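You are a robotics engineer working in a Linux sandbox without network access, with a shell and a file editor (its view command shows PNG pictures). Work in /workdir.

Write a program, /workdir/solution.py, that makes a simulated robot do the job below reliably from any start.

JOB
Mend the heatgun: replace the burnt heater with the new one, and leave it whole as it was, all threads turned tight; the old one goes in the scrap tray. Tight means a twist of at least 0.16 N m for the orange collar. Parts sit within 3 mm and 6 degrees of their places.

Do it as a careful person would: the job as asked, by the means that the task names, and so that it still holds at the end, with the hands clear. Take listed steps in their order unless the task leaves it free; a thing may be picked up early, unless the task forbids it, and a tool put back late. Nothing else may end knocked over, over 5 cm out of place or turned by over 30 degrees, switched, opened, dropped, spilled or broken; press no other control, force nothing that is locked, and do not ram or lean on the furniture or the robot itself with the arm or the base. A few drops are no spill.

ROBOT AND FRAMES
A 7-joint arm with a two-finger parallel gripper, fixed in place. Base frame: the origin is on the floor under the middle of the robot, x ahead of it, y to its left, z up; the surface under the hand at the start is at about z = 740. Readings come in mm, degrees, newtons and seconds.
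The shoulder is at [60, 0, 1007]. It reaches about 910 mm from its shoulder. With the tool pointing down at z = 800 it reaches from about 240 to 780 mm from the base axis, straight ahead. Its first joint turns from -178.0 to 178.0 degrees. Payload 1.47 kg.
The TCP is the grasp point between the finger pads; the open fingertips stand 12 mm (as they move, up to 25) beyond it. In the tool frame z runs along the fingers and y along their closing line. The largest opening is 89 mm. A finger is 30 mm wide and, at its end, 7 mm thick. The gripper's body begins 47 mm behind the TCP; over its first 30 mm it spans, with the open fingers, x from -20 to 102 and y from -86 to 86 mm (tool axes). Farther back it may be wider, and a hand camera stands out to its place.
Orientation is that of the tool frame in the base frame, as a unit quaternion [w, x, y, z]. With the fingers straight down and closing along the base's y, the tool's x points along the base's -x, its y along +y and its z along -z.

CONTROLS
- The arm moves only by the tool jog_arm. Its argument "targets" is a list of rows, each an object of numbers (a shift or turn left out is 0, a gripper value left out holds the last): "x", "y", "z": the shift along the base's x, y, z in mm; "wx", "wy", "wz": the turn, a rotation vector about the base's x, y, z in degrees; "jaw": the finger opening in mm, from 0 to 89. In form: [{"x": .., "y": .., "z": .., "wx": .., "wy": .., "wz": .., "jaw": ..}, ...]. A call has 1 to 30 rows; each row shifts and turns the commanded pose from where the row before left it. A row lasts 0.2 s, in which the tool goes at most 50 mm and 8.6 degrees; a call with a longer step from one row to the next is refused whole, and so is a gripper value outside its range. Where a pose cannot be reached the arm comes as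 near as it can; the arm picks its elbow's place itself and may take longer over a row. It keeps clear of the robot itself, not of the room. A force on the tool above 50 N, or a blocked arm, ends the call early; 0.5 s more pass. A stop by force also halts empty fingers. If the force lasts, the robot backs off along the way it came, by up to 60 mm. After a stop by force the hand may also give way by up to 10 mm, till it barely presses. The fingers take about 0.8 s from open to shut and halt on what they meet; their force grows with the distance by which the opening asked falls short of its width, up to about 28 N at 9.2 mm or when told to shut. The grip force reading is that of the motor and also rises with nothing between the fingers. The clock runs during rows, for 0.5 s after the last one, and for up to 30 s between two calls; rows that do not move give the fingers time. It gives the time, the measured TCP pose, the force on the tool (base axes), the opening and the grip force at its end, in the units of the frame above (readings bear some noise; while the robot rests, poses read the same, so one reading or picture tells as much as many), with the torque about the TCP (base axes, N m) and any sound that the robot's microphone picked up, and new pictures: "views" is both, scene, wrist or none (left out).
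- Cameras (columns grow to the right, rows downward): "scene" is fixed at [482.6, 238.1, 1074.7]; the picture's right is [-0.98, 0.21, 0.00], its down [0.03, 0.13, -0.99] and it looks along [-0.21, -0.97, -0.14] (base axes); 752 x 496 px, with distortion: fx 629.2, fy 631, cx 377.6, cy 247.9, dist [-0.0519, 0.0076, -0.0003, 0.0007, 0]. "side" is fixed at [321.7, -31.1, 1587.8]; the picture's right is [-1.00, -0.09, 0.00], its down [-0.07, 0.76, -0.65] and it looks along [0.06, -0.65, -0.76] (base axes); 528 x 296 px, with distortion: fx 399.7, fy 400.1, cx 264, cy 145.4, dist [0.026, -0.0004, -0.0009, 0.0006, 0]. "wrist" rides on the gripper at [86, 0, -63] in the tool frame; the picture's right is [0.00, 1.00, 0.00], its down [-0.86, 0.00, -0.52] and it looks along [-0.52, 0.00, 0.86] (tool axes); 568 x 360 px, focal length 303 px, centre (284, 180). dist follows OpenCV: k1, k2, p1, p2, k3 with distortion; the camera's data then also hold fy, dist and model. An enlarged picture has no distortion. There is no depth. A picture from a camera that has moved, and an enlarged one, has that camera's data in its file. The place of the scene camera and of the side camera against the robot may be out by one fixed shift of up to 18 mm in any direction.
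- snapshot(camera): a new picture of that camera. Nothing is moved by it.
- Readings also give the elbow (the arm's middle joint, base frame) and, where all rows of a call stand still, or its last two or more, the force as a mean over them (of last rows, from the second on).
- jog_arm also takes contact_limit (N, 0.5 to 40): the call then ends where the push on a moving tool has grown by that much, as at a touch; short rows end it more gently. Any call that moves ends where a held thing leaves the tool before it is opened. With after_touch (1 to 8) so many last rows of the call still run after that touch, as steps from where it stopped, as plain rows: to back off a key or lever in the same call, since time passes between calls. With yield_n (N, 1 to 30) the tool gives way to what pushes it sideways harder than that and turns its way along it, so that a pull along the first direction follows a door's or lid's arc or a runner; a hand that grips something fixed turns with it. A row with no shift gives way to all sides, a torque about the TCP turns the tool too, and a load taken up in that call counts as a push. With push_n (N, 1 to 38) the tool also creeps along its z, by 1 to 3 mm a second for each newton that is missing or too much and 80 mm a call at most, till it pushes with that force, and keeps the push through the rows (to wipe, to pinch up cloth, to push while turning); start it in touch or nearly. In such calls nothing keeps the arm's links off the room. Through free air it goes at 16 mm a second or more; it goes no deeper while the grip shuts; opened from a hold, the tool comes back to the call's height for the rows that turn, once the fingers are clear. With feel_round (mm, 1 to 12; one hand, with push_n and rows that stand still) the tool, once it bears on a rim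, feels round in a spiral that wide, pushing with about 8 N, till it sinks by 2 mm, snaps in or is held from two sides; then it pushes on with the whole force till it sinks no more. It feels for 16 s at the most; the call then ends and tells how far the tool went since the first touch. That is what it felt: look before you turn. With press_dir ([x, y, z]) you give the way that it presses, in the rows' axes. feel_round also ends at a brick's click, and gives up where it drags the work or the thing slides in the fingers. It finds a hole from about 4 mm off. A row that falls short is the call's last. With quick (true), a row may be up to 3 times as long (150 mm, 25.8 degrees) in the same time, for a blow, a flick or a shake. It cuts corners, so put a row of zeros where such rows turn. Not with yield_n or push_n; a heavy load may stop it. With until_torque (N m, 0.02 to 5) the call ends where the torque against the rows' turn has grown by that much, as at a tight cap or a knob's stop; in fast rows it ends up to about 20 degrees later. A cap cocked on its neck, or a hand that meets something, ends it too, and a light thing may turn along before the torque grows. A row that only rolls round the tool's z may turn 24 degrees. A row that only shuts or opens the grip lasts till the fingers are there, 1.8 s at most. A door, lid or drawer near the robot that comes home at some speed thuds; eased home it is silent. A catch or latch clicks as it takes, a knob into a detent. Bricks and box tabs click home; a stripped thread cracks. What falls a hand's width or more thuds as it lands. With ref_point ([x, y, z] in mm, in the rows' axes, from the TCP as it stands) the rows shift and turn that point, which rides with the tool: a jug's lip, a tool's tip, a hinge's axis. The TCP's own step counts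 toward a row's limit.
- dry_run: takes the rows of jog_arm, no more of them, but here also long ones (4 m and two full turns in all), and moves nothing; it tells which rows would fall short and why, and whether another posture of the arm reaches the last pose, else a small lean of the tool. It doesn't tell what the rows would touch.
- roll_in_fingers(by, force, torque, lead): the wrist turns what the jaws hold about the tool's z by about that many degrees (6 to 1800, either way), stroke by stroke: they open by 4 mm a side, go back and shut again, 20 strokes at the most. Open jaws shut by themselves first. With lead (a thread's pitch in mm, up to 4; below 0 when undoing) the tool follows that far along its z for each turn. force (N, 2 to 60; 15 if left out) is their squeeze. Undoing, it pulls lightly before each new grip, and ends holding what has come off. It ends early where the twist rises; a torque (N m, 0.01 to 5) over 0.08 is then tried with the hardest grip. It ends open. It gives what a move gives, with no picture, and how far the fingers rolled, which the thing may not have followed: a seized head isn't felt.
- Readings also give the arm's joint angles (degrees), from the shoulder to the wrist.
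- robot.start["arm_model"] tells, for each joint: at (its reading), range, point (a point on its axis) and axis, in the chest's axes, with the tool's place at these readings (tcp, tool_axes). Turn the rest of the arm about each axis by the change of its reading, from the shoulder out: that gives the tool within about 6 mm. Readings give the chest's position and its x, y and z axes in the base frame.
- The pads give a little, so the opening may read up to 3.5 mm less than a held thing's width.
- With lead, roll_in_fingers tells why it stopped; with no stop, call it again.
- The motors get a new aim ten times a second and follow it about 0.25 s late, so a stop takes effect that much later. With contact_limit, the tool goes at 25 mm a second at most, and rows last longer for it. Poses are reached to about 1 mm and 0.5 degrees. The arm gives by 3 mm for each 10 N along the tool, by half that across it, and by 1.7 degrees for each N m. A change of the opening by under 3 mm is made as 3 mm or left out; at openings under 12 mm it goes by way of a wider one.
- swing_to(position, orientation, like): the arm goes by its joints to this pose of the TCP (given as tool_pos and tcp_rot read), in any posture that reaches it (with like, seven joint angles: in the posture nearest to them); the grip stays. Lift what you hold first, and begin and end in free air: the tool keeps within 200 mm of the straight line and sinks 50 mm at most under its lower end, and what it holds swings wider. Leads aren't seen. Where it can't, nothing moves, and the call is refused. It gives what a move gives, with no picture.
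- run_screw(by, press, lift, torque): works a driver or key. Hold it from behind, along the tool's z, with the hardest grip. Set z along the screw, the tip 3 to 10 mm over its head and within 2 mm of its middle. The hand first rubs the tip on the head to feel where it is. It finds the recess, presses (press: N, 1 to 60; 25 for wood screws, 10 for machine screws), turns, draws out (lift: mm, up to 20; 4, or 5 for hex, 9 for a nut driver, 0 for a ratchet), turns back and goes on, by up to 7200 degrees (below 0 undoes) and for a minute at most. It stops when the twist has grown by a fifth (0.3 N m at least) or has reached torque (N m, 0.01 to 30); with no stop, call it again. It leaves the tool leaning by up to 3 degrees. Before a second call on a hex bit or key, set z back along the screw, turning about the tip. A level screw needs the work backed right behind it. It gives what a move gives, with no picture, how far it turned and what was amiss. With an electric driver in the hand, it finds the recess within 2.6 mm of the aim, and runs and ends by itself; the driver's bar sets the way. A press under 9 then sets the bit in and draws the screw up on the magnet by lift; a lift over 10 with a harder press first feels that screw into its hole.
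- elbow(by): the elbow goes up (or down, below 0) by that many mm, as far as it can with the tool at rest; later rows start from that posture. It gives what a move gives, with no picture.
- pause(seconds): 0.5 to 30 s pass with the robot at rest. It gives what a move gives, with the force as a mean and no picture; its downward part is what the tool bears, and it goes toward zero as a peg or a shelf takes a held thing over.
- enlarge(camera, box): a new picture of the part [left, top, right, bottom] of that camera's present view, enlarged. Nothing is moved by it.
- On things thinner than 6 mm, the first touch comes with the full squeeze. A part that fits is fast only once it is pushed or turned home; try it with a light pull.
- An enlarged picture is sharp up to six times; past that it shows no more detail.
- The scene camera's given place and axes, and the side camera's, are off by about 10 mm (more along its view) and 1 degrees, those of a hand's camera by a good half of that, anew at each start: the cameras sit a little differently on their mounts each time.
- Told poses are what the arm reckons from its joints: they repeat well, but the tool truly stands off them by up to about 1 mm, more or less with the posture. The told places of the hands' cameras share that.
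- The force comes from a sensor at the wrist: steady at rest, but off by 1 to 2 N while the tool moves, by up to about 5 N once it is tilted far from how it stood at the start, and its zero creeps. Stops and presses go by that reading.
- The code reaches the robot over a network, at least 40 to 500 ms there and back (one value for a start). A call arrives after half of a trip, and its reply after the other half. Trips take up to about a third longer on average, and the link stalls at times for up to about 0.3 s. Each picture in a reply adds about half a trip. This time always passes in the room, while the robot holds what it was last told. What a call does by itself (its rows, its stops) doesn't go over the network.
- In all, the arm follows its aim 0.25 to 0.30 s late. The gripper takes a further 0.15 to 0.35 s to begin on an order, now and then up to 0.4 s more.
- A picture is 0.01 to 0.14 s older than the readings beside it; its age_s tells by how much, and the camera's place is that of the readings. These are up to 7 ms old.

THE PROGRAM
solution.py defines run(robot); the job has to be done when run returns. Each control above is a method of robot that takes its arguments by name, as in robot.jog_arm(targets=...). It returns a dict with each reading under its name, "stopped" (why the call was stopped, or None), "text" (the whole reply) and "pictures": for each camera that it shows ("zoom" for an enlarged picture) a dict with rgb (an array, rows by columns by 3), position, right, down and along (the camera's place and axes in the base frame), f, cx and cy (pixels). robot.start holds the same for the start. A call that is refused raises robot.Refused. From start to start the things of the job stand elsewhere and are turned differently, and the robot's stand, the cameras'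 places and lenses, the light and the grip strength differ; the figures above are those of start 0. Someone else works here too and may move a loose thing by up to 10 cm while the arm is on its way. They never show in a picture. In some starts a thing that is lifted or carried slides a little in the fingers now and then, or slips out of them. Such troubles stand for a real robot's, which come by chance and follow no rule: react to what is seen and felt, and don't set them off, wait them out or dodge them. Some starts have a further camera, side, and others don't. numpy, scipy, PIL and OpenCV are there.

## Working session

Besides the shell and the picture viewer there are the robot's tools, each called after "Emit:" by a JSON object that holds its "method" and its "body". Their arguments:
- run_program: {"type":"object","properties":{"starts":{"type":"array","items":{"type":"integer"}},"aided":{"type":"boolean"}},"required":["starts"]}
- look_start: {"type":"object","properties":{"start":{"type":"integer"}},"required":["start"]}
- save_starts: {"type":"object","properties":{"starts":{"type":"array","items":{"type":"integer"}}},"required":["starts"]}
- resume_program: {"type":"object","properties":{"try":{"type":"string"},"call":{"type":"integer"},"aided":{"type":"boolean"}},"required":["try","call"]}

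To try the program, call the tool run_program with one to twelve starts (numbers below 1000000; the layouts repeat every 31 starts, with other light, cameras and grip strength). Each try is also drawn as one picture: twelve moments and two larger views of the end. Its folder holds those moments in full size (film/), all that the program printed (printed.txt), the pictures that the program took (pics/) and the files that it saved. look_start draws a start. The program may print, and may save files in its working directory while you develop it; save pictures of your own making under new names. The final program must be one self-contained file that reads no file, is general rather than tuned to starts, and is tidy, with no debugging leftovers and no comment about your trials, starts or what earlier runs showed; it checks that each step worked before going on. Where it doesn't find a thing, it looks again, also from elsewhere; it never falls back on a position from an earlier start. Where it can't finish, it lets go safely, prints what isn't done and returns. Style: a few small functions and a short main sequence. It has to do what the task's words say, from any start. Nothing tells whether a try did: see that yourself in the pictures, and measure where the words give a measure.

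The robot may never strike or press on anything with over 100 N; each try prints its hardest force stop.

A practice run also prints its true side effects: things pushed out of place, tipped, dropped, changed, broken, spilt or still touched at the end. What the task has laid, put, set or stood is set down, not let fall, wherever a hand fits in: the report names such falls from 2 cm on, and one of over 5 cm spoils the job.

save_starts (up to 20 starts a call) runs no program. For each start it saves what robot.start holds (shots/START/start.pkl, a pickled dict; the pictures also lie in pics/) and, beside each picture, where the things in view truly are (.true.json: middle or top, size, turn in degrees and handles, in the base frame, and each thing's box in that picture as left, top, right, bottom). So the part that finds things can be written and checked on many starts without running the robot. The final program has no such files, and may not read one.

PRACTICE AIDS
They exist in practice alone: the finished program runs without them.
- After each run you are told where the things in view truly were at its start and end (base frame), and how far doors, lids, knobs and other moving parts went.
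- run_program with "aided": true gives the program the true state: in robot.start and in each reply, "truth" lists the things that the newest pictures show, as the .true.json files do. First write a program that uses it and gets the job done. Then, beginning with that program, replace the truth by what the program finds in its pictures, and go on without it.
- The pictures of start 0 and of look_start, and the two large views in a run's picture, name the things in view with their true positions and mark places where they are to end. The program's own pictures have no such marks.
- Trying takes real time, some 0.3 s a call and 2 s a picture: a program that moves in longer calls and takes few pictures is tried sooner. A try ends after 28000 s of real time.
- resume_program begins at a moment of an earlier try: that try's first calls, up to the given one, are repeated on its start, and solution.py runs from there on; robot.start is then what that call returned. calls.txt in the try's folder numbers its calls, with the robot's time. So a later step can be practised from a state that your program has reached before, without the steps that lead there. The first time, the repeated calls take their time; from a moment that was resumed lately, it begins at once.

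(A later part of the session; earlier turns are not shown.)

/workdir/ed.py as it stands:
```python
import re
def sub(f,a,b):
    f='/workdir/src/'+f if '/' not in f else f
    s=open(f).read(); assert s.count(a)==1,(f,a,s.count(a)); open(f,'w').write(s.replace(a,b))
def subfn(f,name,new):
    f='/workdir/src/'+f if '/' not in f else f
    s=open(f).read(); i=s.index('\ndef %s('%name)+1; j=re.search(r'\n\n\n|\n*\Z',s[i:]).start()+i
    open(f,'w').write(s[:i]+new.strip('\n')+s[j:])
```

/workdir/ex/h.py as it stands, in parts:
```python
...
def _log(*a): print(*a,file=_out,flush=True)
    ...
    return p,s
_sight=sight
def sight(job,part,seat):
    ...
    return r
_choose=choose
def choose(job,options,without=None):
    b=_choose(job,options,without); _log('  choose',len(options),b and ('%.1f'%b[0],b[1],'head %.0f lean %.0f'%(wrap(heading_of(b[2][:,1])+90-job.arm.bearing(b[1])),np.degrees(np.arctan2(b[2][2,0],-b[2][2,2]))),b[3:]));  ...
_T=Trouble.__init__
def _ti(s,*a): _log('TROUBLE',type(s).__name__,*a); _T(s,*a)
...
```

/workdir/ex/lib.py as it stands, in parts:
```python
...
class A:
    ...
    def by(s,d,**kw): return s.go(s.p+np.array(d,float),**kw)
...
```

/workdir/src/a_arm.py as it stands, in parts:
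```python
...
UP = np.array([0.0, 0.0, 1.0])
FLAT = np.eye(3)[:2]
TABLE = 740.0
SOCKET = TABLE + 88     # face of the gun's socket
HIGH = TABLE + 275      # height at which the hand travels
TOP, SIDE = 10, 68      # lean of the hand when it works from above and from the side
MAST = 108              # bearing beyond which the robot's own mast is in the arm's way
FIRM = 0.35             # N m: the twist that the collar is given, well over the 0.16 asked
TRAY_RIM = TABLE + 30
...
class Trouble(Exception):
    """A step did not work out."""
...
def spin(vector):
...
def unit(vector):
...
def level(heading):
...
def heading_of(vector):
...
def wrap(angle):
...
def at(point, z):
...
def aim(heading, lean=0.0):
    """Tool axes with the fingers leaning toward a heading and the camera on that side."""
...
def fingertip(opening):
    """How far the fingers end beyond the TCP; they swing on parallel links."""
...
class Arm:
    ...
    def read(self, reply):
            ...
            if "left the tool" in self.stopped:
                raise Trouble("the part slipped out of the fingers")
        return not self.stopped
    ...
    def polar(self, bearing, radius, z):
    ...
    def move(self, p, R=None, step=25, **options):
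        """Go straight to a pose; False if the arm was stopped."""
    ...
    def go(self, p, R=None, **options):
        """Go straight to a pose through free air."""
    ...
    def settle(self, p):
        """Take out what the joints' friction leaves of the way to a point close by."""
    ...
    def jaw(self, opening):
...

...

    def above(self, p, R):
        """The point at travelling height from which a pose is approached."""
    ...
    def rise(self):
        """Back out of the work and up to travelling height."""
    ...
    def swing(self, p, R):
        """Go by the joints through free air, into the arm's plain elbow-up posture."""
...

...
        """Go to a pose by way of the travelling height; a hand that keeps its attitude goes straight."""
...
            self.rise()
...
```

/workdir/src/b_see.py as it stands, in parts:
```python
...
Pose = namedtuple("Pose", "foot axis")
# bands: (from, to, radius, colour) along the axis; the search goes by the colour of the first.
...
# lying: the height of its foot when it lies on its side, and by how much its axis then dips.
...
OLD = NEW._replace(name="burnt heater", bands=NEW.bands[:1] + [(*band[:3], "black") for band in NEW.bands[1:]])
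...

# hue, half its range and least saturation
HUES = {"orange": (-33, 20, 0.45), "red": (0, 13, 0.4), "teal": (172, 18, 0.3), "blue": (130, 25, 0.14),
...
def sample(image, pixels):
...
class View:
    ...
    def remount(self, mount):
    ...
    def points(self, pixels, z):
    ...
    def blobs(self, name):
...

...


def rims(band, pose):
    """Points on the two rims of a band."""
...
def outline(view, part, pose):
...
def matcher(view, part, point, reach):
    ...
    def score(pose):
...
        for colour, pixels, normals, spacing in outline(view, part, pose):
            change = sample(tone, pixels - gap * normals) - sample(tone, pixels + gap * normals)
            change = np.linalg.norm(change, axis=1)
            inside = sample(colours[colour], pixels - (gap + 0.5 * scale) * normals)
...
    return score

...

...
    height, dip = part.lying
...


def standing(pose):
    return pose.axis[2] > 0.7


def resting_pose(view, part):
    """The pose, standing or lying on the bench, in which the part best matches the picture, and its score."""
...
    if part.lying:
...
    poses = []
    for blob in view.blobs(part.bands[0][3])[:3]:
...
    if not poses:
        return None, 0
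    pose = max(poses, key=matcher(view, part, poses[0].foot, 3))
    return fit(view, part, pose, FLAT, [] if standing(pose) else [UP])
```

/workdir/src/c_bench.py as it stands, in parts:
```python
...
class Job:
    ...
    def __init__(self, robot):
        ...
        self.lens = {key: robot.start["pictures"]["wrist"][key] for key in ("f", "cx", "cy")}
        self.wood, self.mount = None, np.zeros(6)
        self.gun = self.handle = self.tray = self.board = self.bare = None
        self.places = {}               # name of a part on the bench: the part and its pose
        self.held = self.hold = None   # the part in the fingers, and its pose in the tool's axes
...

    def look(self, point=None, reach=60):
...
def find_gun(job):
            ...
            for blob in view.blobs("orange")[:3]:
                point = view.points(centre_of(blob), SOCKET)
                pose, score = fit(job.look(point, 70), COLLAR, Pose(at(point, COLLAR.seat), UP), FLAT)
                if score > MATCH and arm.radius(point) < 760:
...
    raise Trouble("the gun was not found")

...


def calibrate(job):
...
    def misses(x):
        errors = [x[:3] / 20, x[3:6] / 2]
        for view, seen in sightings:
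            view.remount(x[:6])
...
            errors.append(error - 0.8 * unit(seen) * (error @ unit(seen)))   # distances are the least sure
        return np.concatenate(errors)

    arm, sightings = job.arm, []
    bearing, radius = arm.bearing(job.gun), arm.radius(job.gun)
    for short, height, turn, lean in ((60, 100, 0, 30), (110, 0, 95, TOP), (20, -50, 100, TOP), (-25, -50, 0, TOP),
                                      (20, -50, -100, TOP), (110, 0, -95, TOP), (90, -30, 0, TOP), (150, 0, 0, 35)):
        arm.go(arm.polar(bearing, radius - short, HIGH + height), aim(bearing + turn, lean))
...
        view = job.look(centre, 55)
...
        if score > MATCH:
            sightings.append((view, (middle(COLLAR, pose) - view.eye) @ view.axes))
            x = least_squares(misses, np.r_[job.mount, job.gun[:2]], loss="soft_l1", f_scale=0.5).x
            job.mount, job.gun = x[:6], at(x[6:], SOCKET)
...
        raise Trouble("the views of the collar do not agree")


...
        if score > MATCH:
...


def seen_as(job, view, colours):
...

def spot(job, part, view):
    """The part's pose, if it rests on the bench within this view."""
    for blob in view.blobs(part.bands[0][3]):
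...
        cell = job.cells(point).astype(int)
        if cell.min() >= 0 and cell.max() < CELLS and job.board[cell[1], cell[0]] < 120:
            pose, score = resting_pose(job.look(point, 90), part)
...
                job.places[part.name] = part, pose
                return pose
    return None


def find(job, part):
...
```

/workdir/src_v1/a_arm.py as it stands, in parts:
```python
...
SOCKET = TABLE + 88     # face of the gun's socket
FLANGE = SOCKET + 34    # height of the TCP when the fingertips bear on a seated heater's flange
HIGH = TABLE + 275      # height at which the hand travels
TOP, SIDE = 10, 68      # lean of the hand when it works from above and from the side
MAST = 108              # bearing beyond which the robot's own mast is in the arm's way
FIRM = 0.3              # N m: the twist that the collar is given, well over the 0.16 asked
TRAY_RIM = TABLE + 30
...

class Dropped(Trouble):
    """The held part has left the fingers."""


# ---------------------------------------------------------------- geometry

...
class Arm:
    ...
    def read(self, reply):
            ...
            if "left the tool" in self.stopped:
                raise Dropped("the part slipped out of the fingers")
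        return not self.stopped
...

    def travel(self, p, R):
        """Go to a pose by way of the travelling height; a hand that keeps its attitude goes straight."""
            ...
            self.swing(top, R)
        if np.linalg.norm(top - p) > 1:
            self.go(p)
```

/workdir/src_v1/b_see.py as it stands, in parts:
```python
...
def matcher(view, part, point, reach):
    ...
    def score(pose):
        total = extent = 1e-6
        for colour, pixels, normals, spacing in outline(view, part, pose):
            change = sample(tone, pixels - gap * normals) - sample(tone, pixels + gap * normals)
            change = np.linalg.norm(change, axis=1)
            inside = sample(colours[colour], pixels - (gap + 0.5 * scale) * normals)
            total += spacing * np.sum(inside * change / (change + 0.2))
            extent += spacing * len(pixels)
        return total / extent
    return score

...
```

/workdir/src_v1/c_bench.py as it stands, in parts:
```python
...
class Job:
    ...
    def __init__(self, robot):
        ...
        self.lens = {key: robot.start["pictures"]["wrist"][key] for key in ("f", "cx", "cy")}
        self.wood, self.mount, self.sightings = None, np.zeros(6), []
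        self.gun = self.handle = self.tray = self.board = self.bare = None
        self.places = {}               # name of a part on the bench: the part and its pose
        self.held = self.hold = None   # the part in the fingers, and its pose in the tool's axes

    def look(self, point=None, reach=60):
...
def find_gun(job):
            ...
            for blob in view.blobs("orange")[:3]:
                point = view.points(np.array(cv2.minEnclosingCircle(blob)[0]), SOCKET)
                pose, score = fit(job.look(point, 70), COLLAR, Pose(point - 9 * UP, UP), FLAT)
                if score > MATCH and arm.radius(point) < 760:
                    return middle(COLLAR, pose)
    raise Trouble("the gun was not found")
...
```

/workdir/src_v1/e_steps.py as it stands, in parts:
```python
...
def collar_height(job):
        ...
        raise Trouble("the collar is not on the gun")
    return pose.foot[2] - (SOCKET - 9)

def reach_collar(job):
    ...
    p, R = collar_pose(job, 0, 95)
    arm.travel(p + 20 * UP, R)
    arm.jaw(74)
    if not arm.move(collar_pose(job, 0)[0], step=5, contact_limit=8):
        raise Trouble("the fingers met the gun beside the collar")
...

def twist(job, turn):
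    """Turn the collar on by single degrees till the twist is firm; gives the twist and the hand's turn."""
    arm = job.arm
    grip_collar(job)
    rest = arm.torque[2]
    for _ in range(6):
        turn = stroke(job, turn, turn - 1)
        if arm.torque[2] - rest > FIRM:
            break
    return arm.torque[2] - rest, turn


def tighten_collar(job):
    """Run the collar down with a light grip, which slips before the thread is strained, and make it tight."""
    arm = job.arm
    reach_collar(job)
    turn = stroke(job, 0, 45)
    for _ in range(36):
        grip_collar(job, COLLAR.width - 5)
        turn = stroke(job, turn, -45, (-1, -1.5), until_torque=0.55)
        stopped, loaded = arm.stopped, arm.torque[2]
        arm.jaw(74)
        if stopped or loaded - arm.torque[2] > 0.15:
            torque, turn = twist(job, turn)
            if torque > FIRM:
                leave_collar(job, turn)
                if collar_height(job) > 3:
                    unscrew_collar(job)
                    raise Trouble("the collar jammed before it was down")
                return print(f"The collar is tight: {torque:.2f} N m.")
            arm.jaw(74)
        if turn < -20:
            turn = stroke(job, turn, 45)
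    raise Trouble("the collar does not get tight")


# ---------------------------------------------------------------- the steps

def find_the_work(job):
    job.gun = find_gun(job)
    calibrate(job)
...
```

```bash
cd /workdir && cp -r src src_v1 && python3 - <<'EOF'
import sys; sys.path.insert(0,'/workdir')
from ed import *
A='a_arm.py'
sub(A,'''FLANGE = SOCKET + 34    # height of the TCP when the fingertips bear on a seated heater's flange
''','')
sub(A,'FIRM = 0.3              #','FIRM = 0.35             #')
sub(A,'''class Dropped(Trouble):
    """The held part has left the fingers."""


''','')
sub(A,'raise Dropped(','raise Trouble(')
sub(A,'''    def above(self, p, R):''','''    def open(self, by=16):
        self.jaw(min(self.width + by, 89))

    def above(self, p, R):''')
B='b_see.py'
s=open('src/'+B).read(); i=s.index('# grip, width, jaw'); j=s.index('# hue, half')
s=s[:i]+'''# seat: the height of its foot in the gun.
# grip, width, jaw: how far over its foot it is taken from above, its width there, and the opening asked.
# lying: the height of its foot when it lies on its side, and by how much its axis then dips.
Part = namedtuple("Part", "name bands seat grip width jaw lying")
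NEW = Part("new heater", [(0, 10, 8.5, "brass"), (10, 16, 15.2, "white"), (16, 61.5, 9.9, "coil"),
                          (61.5, 74.5, 3.7, "white")], SOCKET - 10, 48, 22, 0, (17, 6))
OLD = NEW._replace(name="burnt heater", bands=NEW.bands[:1] + [(*band[:3], "black") for band in NEW.bands[1:]])
SLEEVE = Part("sleeve", [(0, 50, 14.7, "brown")], SOCKET + 6, 40, 30.5, 25, (15, 0))
SPACER = Part("spacer", [(0, 11, 15.2, "blue")], SOCKET + 56, 27, 31, 0, (15, 0))
STACK = Part("sleeve with the spacer", [(50, 61, 15.2, "blue")] + SLEEVE.bands, SLEEVE.seat, 43, 31, 25, None)
COLLAR = Part("collar", [(0, 17, 28.5, "orange")], SOCKET - 9, 25, 57, 0, None)
BARREL = Part("barrel with the collar", COLLAR.bands + [(17, 77, 18.8, "any"), (92, 100, 11, "any")],
              SOCKET, 60, 38, 0, None)
LIFTED = BARREL._replace(bands=[(-9, 8, 28.5, "orange"), (8, 77, 18.8, "any"), BARREL.bands[2]])

'''+s[j:]
open('src/'+B,'w').write(s)
sub(B,'''        total = extent = 1e-6
        for colour, pixels, normals, spacing in outline(view, part, pose):
            change = sample(tone, pixels - gap * normals) - sample(tone, pixels + gap * normals)
            change = np.linalg.norm(change, axis=1)
            inside = sample(colours[colour], pixels - (gap + 0.5 * scale) * normals)
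            total += spacing * np.sum(inside * change / (change + 0.2))
            extent += spacing * len(pixels)
        return total / extent
''','''        scores, extents = [], []
        for colour, pixels, normals, spacing in outline(view, part, pose):
            change = sample(tone, pixels - gap * normals) - sample(tone, pixels + gap * normals)
            change = np.linalg.norm(change, axis=1)
            inside = sample(colours[colour], pixels - (gap + 0.5 * scale) * normals)
            scores.append(np.mean(inside * change / (change + 0.2)))
            extents.append(spacing * len(pixels))
        mean = np.average(scores, weights=extents)
        return min(mean, 2.5 * min(scores)) if part is STACK else mean   # neither piece of the stack may be missing
''')
subfn(B,'resting_pose','''
def lying(part, centre, heading):
    """The pose of a part that lies on its side with its middle over a point."""
    height, dip = part.lying
    axis = spin(heading * UP) @ spin([0, dip, 0])[:, 0]
    return Pose(centre + height * UP - length(part) / 2 * at(axis, 0), axis)


def standing(pose):
    return pose.axis[2] > 0.7


def resting_pose(view, part):
    """The pose, standing or lying on the bench, in which the part best matches the picture, and its score."""
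    rests = [Pose(TABLE * UP, UP)]
    if part.lying:
        rests += [lying(part, TABLE * UP, heading) for heading in range(0, 360, 10)]
    poses = []
    for blob in view.blobs(part.bands[0][3])[:3]:
        for foot, axis in rests:
            mark = foot + np.mean(part.bands[0][:2]) * axis
            poses.append(Pose(foot + view.points(centre_of(blob), mark[2]) - mark, axis))
    if not poses:
        return None, 0
    pose = max(poses, key=matcher(view, part, poses[0].foot, 3))
    return fit(view, part, pose, FLAT, [] if standing(pose) else [UP])
''')
s=open('src/'+B).read(); i=s.rindex('\n\n\ndef standing'); open('src/'+B,'w').write(s[:i]+'\n')
sub(B,'''def rims(band, pose):''','''def centre_of(blob):
    return np.array(cv2.minEnclosingCircle(blob)[0])


def rims(band, pose):''')
C='c_bench.py'
sub(C,'''        self.wood, self.mount, self.sightings = None, np.zeros(6), []
        self.gun = self.handle = self.tray = self.board = self.bare = None
        self.places = {}               # name of a part on the bench: the part and its pose
        self.held = self.hold = None   # the part in the fingers, and its pose in the tool's axes
''','''        self.wood, self.mount = None, np.zeros(6)
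        self.gun = self.handle = self.tray = self.board = self.bare = None
        self.places = {}               # name of a part on the bench: the part and its pose
        self.held = self.hold = None   # the part in the fingers, and its pose in the tool's axes
        self.lain = None               # the tool's axes against the heading of a part that was taken lying
''')
sub(C,'view.points(np.array(cv2.minEnclosingCircle(blob)[0]), SOCKET)','view.points(centre_of(blob), SOCKET)')
sub(C,'''fit(job.look(point, 70), COLLAR, Pose(point - 9 * UP, UP), FLAT)
                if score > MATCH and arm.radius(point) < 760:
                    return middle(COLLAR, pose)''','''fit(job.look(point, 70), COLLAR, Pose(at(point, COLLAR.seat), UP), FLAT)
                if score > MATCH and arm.radius(point) < 760:
                    return at(pose.foot, SOCKET)''')
subfn(C,'sight','''
def seated(job, part):
    return Pose(at(job.gun, part.seat), UP)
''')
subfn(C,'calibrate','''
def calibrate(job):
    """Sight the collar from all round; that tells both where the gun is and how the camera sits on the hand."""
    def misses(x):
        errors = [x[:3] / 20, x[3:6] / 2]
        for view, seen in sightings:
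            view.remount(x[:6])
            error = (at(x[6:], centre[2]) - view.eye) @ view.axes - seen
            errors.append(error - 0.8 * unit(seen) * (error @ unit(seen)))   # distances are the least sure
        return np.concatenate(errors)

    arm, sightings = job.arm, []
    bearing, radius = arm.bearing(job.gun), arm.radius(job.gun)
    for short, height, turn, lean in ((60, 100, 0, 30), (110, 0, 95, TOP), (20, -50, 100, TOP), (-25, -50, 0, TOP),
                                      (20, -50, -100, TOP), (110, 0, -95, TOP), (90, -30, 0, TOP), (150, 0, 0, 35)):
        arm.go(arm.polar(bearing, radius - short, HIGH + height), aim(bearing + turn, lean))
        centre = middle(COLLAR, seated(job, COLLAR))
        view = job.look(centre, 55)
        pose, score = fit(view, COLLAR, seated(job, COLLAR), [*view.axes.T[:2], 2 * unit(centre - view.eye)])
        if score > MATCH:
            sightings.append((view, (middle(COLLAR, pose) - view.eye) @ view.axes))
            x = least_squares(misses, np.r_[job.mount, job.gun[:2]], loss="soft_l1", f_scale=0.5).x
            job.mount, job.gun = x[:6], at(x[6:], SOCKET)
    if len(sightings) < 6 or np.percentile(abs(misses(x)), 80) > 1.2:
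        job.mount = np.zeros(6)
        raise Trouble("the views of the collar do not agree")


def outermost(job):
    """The outermost part that is seen on the gun, if there is any, and its pose."""
    job.arm.travel(job.gun + 135 * UP, aim(job.arm.bearing(job.gun), TOP), jaw=70)
    view = job.look(job.gun + 30 * UP, 55)
    for part in (COLLAR, STACK, SPACER, SLEEVE, OLD, NEW):
        pose, score = fit(view, part, seated(job, part), FLAT)
        if score > MATCH:
            return BARREL if part is COLLAR else part, pose
    return None, None
''')
sub(A,'''    def travel(self, p, R):''','''    def travel(self, p, R, jaw=None):''')
sub(A,'''        if np.linalg.norm(top - p) > 1:
            self.go(p)''','''        self.go(p, jaw=jaw)''')
sub(A,'''        self.rise()
        top = self.above(p, R)
        if R[2, 2] < -0.97 and self.R[2, 2] < -0.97 and R[:, 1] @ self.R[:, 1] > 0.3:
            self.go(top, R)
        else:
            self.swing(top, R)
        self.go(p, jaw=jaw)''','''        plain = R[2, 2] < -0.97 and self.R[2, 2] < -0.97 and R[:, 1] @ self.R[:, 1] > 0.3
        if not plain or np.linalg.norm((p - self.p)[:2]) > 6:
            self.rise()
            (self.go if plain else self.swing)(self.above(p, R), R)
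        self.go(p, R, jaw=jaw)''')
subfn(C,'spot','''
def spot(job, part, view):
    """The part's pose, if it rests on the bench within this view."""
    for blob in view.blobs(part.bands[0][3]):
        point = view.points(centre_of(blob), TABLE + 25)
        cell = job.cells(point).astype(int)
        if cell.min() >= 0 and cell.max() < CELLS and job.board[cell[1], cell[0]] < 120:
            pose, score = resting_pose(job.look(point, 90), part)
            if score > MATCH and np.linalg.norm((middle(part, pose) - job.gun)[:2]) > 35:
                if len(part.bands) == 1 and not standing(pose) and pose.axis @ (pose.foot - job.arm.shoulder) < 0:
                    pose = Pose(pose.foot + length(part) * pose.axis, -pose.axis)   # either end will do as its foot
                job.places[part.name] = part, pose
                return pose
    return None
''')
EOF
grep -n "def " src/c_bench.py
```

```text
12:    def __init__(self, robot):
21:    def look(self, point=None, reach=60):
34:    def overlook(self, point, distance=400):
43:    def lookouts(self, first):
52:    def cells(self, points):
55:    def on_gun(self, along, across):
60:    def grid(self):
64:    def heights(self, without=None):
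68:        def stamp(points, top):
86:def find_gun(job):
105:def seated(job, part):
109:def calibrate(job):
111:    def misses(x):
136:def outermost(job):
147:def seen_as(job, view, colours):
153:def survey(job):
172:def tray_in(view):
181:def find_tray(job):
190:def spot(job, part, view):
205:def find(job, part):
215:def free_spot(job, room, wish):
229:def hand_points(opening):
242:def approach(p, R):
247:def choose(job, options, without=None):
```

```bash
cd /workdir && sed -i 's/SOCKET + 56, 27, 31/SOCKET + 56, 28.5, 31/' src/b_see.py && cat > src/d_handle.py <<'EOF'


# ---------------------------------------------------------------- taking

def held_pose(job):
    return Pose(job.arm.tcp + job.arm.axes @ job.hold.foot, job.arm.axes @ job.hold.axis)


def set_hold(job, pose):
    arm = job.arm
    job.hold = Pose((pose.foot - arm.tcp) @ arm.axes, pose.axis @ arm.axes)


def close_on(job, part, pose, width):
    """Shut the fingers on a part; they must stop at its width."""
    arm = job.arm
    if abs(arm.jaw(part.jaw) - width + 1) > 3.5:
        arm.jaw(min(width + 18, 89))
        raise Trouble(f"the fingers did not close on the {part.name}")
    job.held, job.lain = part, None if standing(pose) else spin(-heading_of(pose.axis) * UP) @ arm.axes
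    job.places.pop(part.name, None)
    closing = arm.axes[:, 1]
    set_hold(job, Pose(pose.foot - closing * ((middle(part, pose) - arm.tcp) @ closing), pose.axis))


def let_go(job):
    """Open the fingers; a part that is not on the gun goes on the map."""
    part, pose, job.held = job.held, held_pose(job), None
    if np.linalg.norm((pose.foot - job.gun)[:2]) > 20:
        job.places[part.name] = part, pose
    job.arm.open()


def check_hold(job):
    """See how the part sits in the fingers now, for it may have slid or swung."""
    arm, held = job.arm, held_pose(job)
    part = LIFTED if job.held is BARREL else job.held
    view = job.look(middle(part, held), 55)
    x, y, z = arm.axes.T
    poses = [Pose(arm.tcp + spin(turn * y) @ (held.foot - arm.tcp) + slide * (y * y[2] - UP), spin(turn * y) @ held.axis)
             for slide in (0, 8, 16, 24, 32) for turn in (0, -12, 12, -24, 24)]
    pose, score = fit(view, part, max(poses, key=matcher(view, part, arm.tcp, 3)), [x, z, 0.3 * y], [y])
    if score > 0.7 * MATCH and np.linalg.norm(pose.foot - held.foot) > 2.5:
        set_hold(job, pose)


def take_upright(job, part, foot):
    """Come down on a standing part and grip it."""
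    arm = job.arm
    arm.go(at(foot, arm.p[2]), jaw=part.width + 18)
    if not arm.move(foot + part.grip * UP, step=5, contact_limit=6):
        raise Trouble(f"the fingers met the {part.name} too early")
    arm.settle(foot + part.grip * UP)
    close_on(job, part, Pose(foot, UP), part.width)


def look_again(job, part, pose):
    """The pose of a part on the bench as seen from close by."""
    pose, score = fit(job.look(middle(part, pose), 60), part, pose, FLAT, [] if standing(pose) else [UP])
    if score < 0.8 * MATCH:
        raise Trouble(f"the {part.name} is not where it was")
    return pose


def lying_grasp(job, part, pose, cost, turn, lean, raised):
    """The option of taking a lying part, turned so far from its axis, with the fingertips just clear of the bench."""
    heading = heading_of(pose.axis) + turn
    R, lengthwise = aim(heading, lean), 45 < abs(turn) < 135
    width = length(part) if lengthwise else part.width
    pad = np.array([[x, 0, fingertip(width) - z] for x in range(-15, 16, 3) for z in range(0, 30, 2)]) @ R.T
    tips = pad[pad[:, 2] < pad[:, 2].min() + 12].mean(axis=0)
    centre = pose.foot + (0.5 if lengthwise else 0.57) * length(part) * pose.axis
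    p = at(centre - tips, TABLE + 2.5 + raised - pad[:, 2].min())
    twist = abs(wrap(heading - job.arm.bearing(p)))
    return cost + raised / 2 + twist / 60, p, R, min(width + 18, 89), width, (cost, turn, lean, raised)


ANY_GRASP = [(lean / 20 + abs(skew) / 4 + 2 * (turn % 180 > 0), turn + skew, lean)
             for turn in (0, 90, 180, -90) for skew in (0, -7, 7, -14, 14)[:3 if turn % 180 else 5]
             for lean in range(0, 56, 5)]


def plan_grasp(job, part, pose, upending):
    """The best way to take a lying part, or None; upending, it must be the one that stands it up from the side."""
    grasps = [(0, 0, SIDE - 90 - part.lying[1])] if upending else ANY_GRASP
    return choose(job, [lying_grasp(job, part, pose, *grasp, raised) for grasp in grasps for raised in (0, 4.5)], part)


def pick_up(job, part, pose, upending=False):
    """Take a part that stands or lies on the bench."""
    arm = job.arm
    if standing(pose):
        arm.travel(pose.foot + (length(part) + 45) * UP, aim(arm.bearing(pose.foot), TOP), jaw=70)
        return take_upright(job, part, look_again(job, part, pose).foot)
    plan = plan_grasp(job, part, pose, upending)
    if plan is None:
        raise Trouble(f"the {part.name} cannot be reached")
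    arm.travel(approach(*plan[1:3]), plan[2], jaw=89)
    pose = look_again(job, part, pose)
    _, p, R, opening, width, (_, turn, _, _) = lying_grasp(job, part, pose, *plan[-1])
    arm.go(approach(p, R), R, jaw=opening)
    if not arm.move(p, step=4, contact_limit=5) and arm.tcp[2] > p[2] + 4:
        raise Trouble(f"the fingers met the {part.name} too early")
    axis = spin((turn - 90 * round(turn / 90)) * UP) @ pose.axis   # the closing fingers square it
    close_on(job, part, Pose(middle(part, pose) - length(part) / 2 * axis, axis), width)


def fetch(job, part):
    """Get a part from the bench into a grip that holds it foot down; a lying one is laid out anew if need be."""
    arm = job.arm
    for _ in range(3):
        pose = find(job, part)
        if standing(pose) or plan_grasp(job, part, pose, True):
            return pick_up(job, part, pose, True)
        pick_up(job, part, pose)
        spots = [free_spot(job, 85, arm.polar(arm.bearing(job.gun) + turn, 440, TABLE)) for turn in (0, -20, 20)]
        put_down(job, [way for centre in spots for way in ways_down(job, centre, 60)
                       if plan_grasp(job, part, way[1], True)])
    raise Trouble(f"the {part.name} could not be turned upright")


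# ---------------------------------------------------------------- placing

def tool_for(job, target, R):
    """The tool's pose, turned as little from R as may be, that brings the held part to the target pose."""
    axis = R @ job.hold.axis
    turn = np.cross(axis, target.axis)
    R = spin(np.degrees(np.arctan2(np.linalg.norm(turn), axis @ target.axis)) * unit(turn + 1e-9)) @ R
    return target.foot - R @ job.hold.foot, R


def bring(job, ways, clearance):
    """Carry the held part to above its pose in the best of the ways (cost, pose, R); gives that pose."""
    arm = job.arm
    best = choose(job, [(cost, *tool_for(job, pose, R), arm.width + 16, pose) for cost, pose, R in ways])
    if best is None:
        raise Trouble(f"there is no room for the hand with the {job.held.name}")
    _, p, R, _, target = best
    arm.travel(approach(p + clearance * UP, R), R)
    check_hold(job)
    p, R = tool_for(job, target, R)
    arm.go(p + clearance * UP, R, step=15)
    return target


def lower(job, z, limit, beyond=30):
    """Lower the held part till it touches, at the height z or so far beyond; gives how far above z it stopped."""
    arm = job.arm
    end = arm.tcp[2] + z - held_pose(job).foot[2]
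    if arm.p[2] < end + 12 or arm.move(at(arm.p, end + 10), step=5, contact_limit=limit):
        arm.move(at(arm.p, end - beyond), step=2, contact_limit=limit)
    return arm.tcp[2] - end


def ways_down(job, centre, spread=180):
    """The ways (cost, pose, R) to put the held part down on a point. A heater held upright is laid over."""
    part, ways = job.held, []
    for off in range(-spread, spread + 1, 15):
        cost, heading = abs(off) / 30, job.arm.bearing(centre) + off
        if job.lain is not None:
            ways.append((cost, lying(part, centre, heading), spin(heading * UP) @ job.lain))
        elif part in (OLD, NEW):
            for lean in (60, 50, 40, 30):
                foot = centre + 33 * level(heading) + 8.5 * np.sin(np.radians(lean)) * UP
                ways.append((cost - lean / 8, Pose(foot, -aim(heading, lean)[:, 2]), aim(heading, TOP + lean)))
        else:
            ways.append((cost, Pose(centre, UP), aim(heading, TOP)))
    return ways


def put_down(job, ways, check=None):
    """Put the held part down in the best of the ways, and let go once it bears."""
    target = bring(job, ways, 25)
    if check:
        check(job)
    if lower(job, target.foot[2], 3) > 12:
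        raise Trouble(f"something is in the way of the {job.held.name}")
    let_go(job)


def set_aside(job):
    arm = job.arm
    put_down(job, ways_down(job, free_spot(job, 80, arm.polar(arm.bearing(job.gun) + 18, 560, TABLE))))


def over_gun(job, foot, clearance):
    """Carry the held part to above a point of the gun, foot down."""
    lean, bearing = TOP if job.lain is None else SIDE, job.arm.bearing(foot)
    bring(job, [(abs(off), Pose(foot, UP), aim(bearing + off, lean)) for off in range(-45, 46, 15)], clearance)


SEARCH = [(0, 0), (-1.2, 0), (1.2, 0), (0, 1.2), (0, -1.2), (-2.4, 0), (2.4, 0), (1.5, 1.5), (-1.5, -1.5),
          (1.5, -1.5), (-1.5, 1.5), (0, 2.4), (0, -2.4), (-3.6, 0), (3.6, 0), (0, 3.6), (0, -3.6)]


def feel_down(job, foot, limit, slack, beyond):
    """Lower the held part till its foot is at a point; where it is stopped short, try a little to each side."""
    arm = job.arm
    frame = spin(arm.bearing(foot) * UP)[:, :2]
    for number, offset in enumerate(SEARCH):
        if number % 6 == 3:
            check_hold(job)
        arm.settle(at(foot + frame @ offset - arm.axes @ job.hold.foot, arm.tcp[2]))
        if lower(job, foot[2], limit, beyond) < slack:
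            return
        arm.move(arm.p + 3 * UP)
    raise Trouble(f"the {job.held.name} does not go down")


def press(job, force):
    """Push down, giving way sideways, till the push is that hard or something snaps home."""
    arm = job.arm
    rest, bottom = arm.force, arm.tcp[2] - 14
    for _ in range(30):
        push = arm.force - rest
        if push[2] > force or arm.tcp[2] < bottom or not arm.move(arm.p + at(0.3 * push, -2)):
            break
        if "snap" in str(arm.heard):
            break
    arm.move(arm.tcp, step=4)


def holds_fast(job, pull=3.5):
    """Try a light pull on what the fingers hold, and come back."""
    arm = job.arm
    start, height = arm.p, arm.tcp[2]
    arm.move(start + pull * UP, step=2)
    fast = arm.tcp[2] - height < pull / 2
    arm.move(start, step=2)
    return fast
EOF
python3 - <<'EOF'
import sys; sys.path.insert(0,'/workdir')
from ed import *
E='e_steps.py'
s=open('src/'+E).read(); i=s.index('def twist(job'); 
s=s[:i]+'''def twist(job, turn):
    """Turn the collar on by single degrees till the twist is firm; gives the twist and the hand's turn."""
    arm = job.arm
    turn = stroke(job, turn, 15)
    grip_collar(job)
    rest = arm.torque[2]
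    for _ in range(12):
        turn = stroke(job, turn, turn - 1)
        if arm.torque[2] - rest > FIRM:
            break
    return arm.torque[2] - rest, turn


def tighten_collar(job):
    """Run the collar down with a light grip, which slips before the thread is strained, and make it tight."""
    arm = job.arm
    reach_collar(job)
    turn = 0
    for _ in range(36):
        turn = stroke(job, turn, 45)
        grip_collar(job, COLLAR.width - 5)
        turn = stroke(job, turn, -45, (-1, -1.5), until_torque=0.55)
        stopped, loaded = arm.stopped, arm.torque[2]
        arm.jaw(74)
        if stopped or loaded - arm.torque[2] > 0.15:
            torque, turn = twist(job, turn)
            if torque > FIRM:
                leave_collar(job, turn)
                if collar_height(job) > 3:
                    unscrew_collar(job)
                    raise Trouble("the collar jammed before it was down")
                return print(f"The collar is tight: {torque:.2f} N m.")
            arm.jaw(74)
    raise Trouble("the collar does not get tight")


# ---------------------------------------------------------------- the steps

def find_the_work(job):
    job.gun = find_gun(job)
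    calibrate(job)
    survey(job)
    spot(job, NEW, job.overlook(job.on_gun(np.array(150), np.array(20)), 450))


def lift_off(job):
    """Draw the held part straight up, clear of the gun."""
    arm = job.arm
    if not arm.move(arm.p + (SOCKET + 85 - job.held.seat) * UP, step=5, contact_limit=12):
        part = job.held
        lower(job, part.seat, 4)
        let_go(job)
        raise Trouble(f"the {part.name} does not come off")


def take_off(job, part):
    take_upright(job, part, seated(job, part).foot)
    lift_off(job)
    set_aside(job)


def strip_gun(job):
    """Stand all that covers the heater on the bench."""
    while (part := outermost(job)[0]) is not OLD:
        if part in (None, NEW):
            raise Trouble("the parts on the gun are not made out")
        take_off(job, part)


def pull_old_heater(job):
    arm = job.arm
    take_upright(job, OLD, seated(job, OLD).foot - 4 * UP)
    set_hold(job, seated(job, OLD))
    start = arm.tcp[2]
    while arm.tcp[2] < start + 6 and arm.p[2] < start + 36 and arm.move(arm.p + 3 * UP):
        pass
    arm.move(arm.tcp)
    if holds_fast(job):
        let_go(job)
        raise Trouble("the burnt heater is still in its socket")
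    lift_off(job)


def check_tray(job):
    floor = job.heights() == TABLE + 4
    if (floor & seen_as(job, job.look(), ["wood"])).sum() > 0.1 * floor.sum():
        raise Trouble("the scrap tray is not where it was")


def scrap_old_heater(job):
    if job.held is None and outermost(job)[0] is OLD:
        pull_old_heater(job)
    for _ in range(3):
        if job.held:
            put_down(job, ways_down(job, find_tray(job)), check_tray)
        find_tray(job)
        pose = find(job, OLD)
        if cv2.pointPolygonTest(job.tray, middle(OLD, pose)[:2].tolist(), True) > 8:
            return
        pick_up(job, OLD, pose)
    raise Trouble("the burnt heater does not stay in the tray")


def plug_in(job):
    """Stand the new heater in the socket's mouth."""
    fetch(job, NEW)
    over_gun(job, job.gun, 12)
    check_hold(job)
    job.arm.settle(tool_for(job, Pose(job.gun + 6 * UP, UP), job.arm.R)[0])
    lower(job, SOCKET, 2, 5)
    press(job, 12)
    if held_pose(job).foot[2] > SOCKET - 2:
        raise Trouble("the new heater does not enter the socket")
    let_go(job)


def fit_new_heater(job):
    arm = job.arm
    if outermost(job)[0] is not NEW:
        plug_in(job)
        if outermost(job)[0] is not NEW:
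            raise Trouble("the new heater is not on the gun")
    take_upright(job, NEW, seated(job, NEW).foot + 5 * UP)
    press(job, 42)
    fast = holds_fast(job)
    arm.settle(at(job.gun, arm.tcp[2]))
    let_go(job)
    if not fast:
        raise Trouble("the new heater is not fast")


def put_on(job, part, under):
    """Fetch a part and lower it onto the gun, first over the top that is seen there and then along the axis."""
    fetch(job, part)
    entry = at(under.foot, SOCKET + (58 if part is SPACER else 38))
    over_gun(job, entry, SOCKET + 87 - entry[2])
    feel_down(job, entry, 4, 3, 0)
    feel_down(job, seated(job, part).foot, 7, 8 if part is BARREL else 4, 10)
    let_go(job)


def cover_heater(job):
    """Put the sleeve, the spacer and the barrel back; each is seen to sit before the next one follows."""
    for _ in range(6):
        top, pose = outermost(job)
        if top is BARREL:
            return
        if top is SPACER:
            take_off(job, SPACER)
        elif top is NEW:
            put_on(job, STACK if STACK.name in job.places else SLEEVE, pose)
        elif top in (SLEEVE, STACK):
            put_on(job, SPACER if top is SLEEVE else BARREL, pose)
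    raise Trouble("the parts do not sit on the gun as they should")


STEPS = [("find the gun", find_the_work),
         ("unscrew the collar", unscrew_collar),
         ("take the barrel, the sleeve and the spacer off", strip_gun),
         ("put the burnt heater in the scrap tray", scrap_old_heater),
         ("fit the new heater", fit_new_heater),
         ("put the sleeve, the spacer and the barrel back", cover_heater),
         ("tighten the collar", tighten_collar)]


def free_hand(job):
    """After a mishap: set aside what is still held, or look for where it fell, and back away."""
    arm, part = job.arm, job.held
    if part and arm.jaw(part.jaw) > part.jaw + 2:
        return set_aside(job)
    job.held = None
    arm.open()
    arm.rise()
    if part:
        view = job.overlook(held_pose(job).foot, 480)
        for piece in (SLEEVE, SPACER) if part is STACK else (part,):
            spot(job, piece, view)


def persevere(job, step):
    """Do a step, with a few fresh tries; False if it stays undone."""
    for tries in range(6):
        try:
            if tries:
                free_hand(job)
            if tries < 5:
                step(job)
                return True
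        except Trouble as trouble:
            print(f"Trouble: {trouble}.")
    return False


def run(robot):
    job = Job(robot)
    for number, (_, step) in enumerate(STEPS):
        if not persevere(job, step):
            return print(f"Not done: {'; '.join(name for name, _ in STEPS[number:])}.")
    job.arm.rise()
    print("The heatgun is mended.")
'''
open('src/'+E,'w').write(s)
sub(E,'return pose.foot[2] - (SOCKET - 9)','return pose.foot[2] - COLLAR.seat')
sub(E,'''    arm.travel(p + 20 * UP, R)
    arm.jaw(74)
''','''    arm.travel(p + 20 * UP, R, jaw=74)
''')
sub(E,'if job.held is None and outermost(job)[0] is OLD:','if outermost(job)[0] is OLD:')
h=open('ex/h.py').read(); i=h.index('_sight=sight'); j=h.index('_choose=choose')
h=h[:i]+'''_outermost=outermost
def outermost(job):
    r=_outermost(job); _log('  outermost',r[0] and (r[0].name,r[1].foot-job.gun)); return r
'''+h[j:]
h=h.replace("b=_choose(job,options,without); _log(","b=_choose(job,options,without)\n    if len(options)!=2 or _sys._getframe(2).f_code.co_name=='pick_up': _log(").replace("b[3:])); return b","b[3:5]))\n    return b")
open('ex/h.py','w').write(h)
EOF
sh mk.sh ex/h.py && echo ok
```

```text
ok
```

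Emit:
{"method": "run_program", "body": {"starts": [0], "aided": true}}

```text
start 0: the program ran to its end; ended at 523 s after 307 calls; force stops 0; side effects: gun heater is still touched; picture: runs/025_start0/film.png
truly, at the start (base frame, mm): steel barrel middle [380.0, -508.0, 878.0], turned -135.0 degrees; heater middle [323.0, -722.0, 753.0], turned -21.0 degrees; orange collar middle [380.0, -508.0, 829.0], turned -135.0 degrees
truly, at the end (base frame, mm): brown sleeve middle [592.0, -389.0, 765.0], turned -114.0 degrees; steel barrel middle [490.0, -359.0, 790.0], turned -116.0 degrees; heater middle [531.0, -261.0, 822.0], turned -84.0 degrees; orange collar middle [489.0, -359.0, 749.0], turned -27.0 degrees; burnt heater middle [127.0, -679.0, 757.0], turned -41.0 degrees; leaflet middle [638.0, -683.0, 873.0], turned -125.0 degrees
Trouble: the arm did not get where it was sent.
Trouble: the new heater does not enter the socket.
Trouble: the arm did not get where it was sent.
Trouble: there is no room for the hand with the new heater.
Trouble: there is no room for the hand with the new heater.
Trouble: there is no room for the hand with the new heater.
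Trouble: there is no room for the hand with the new heater.
Not done: fit the new heater; put the sleeve, the spacer and the barrel back; tighten the collar.
```

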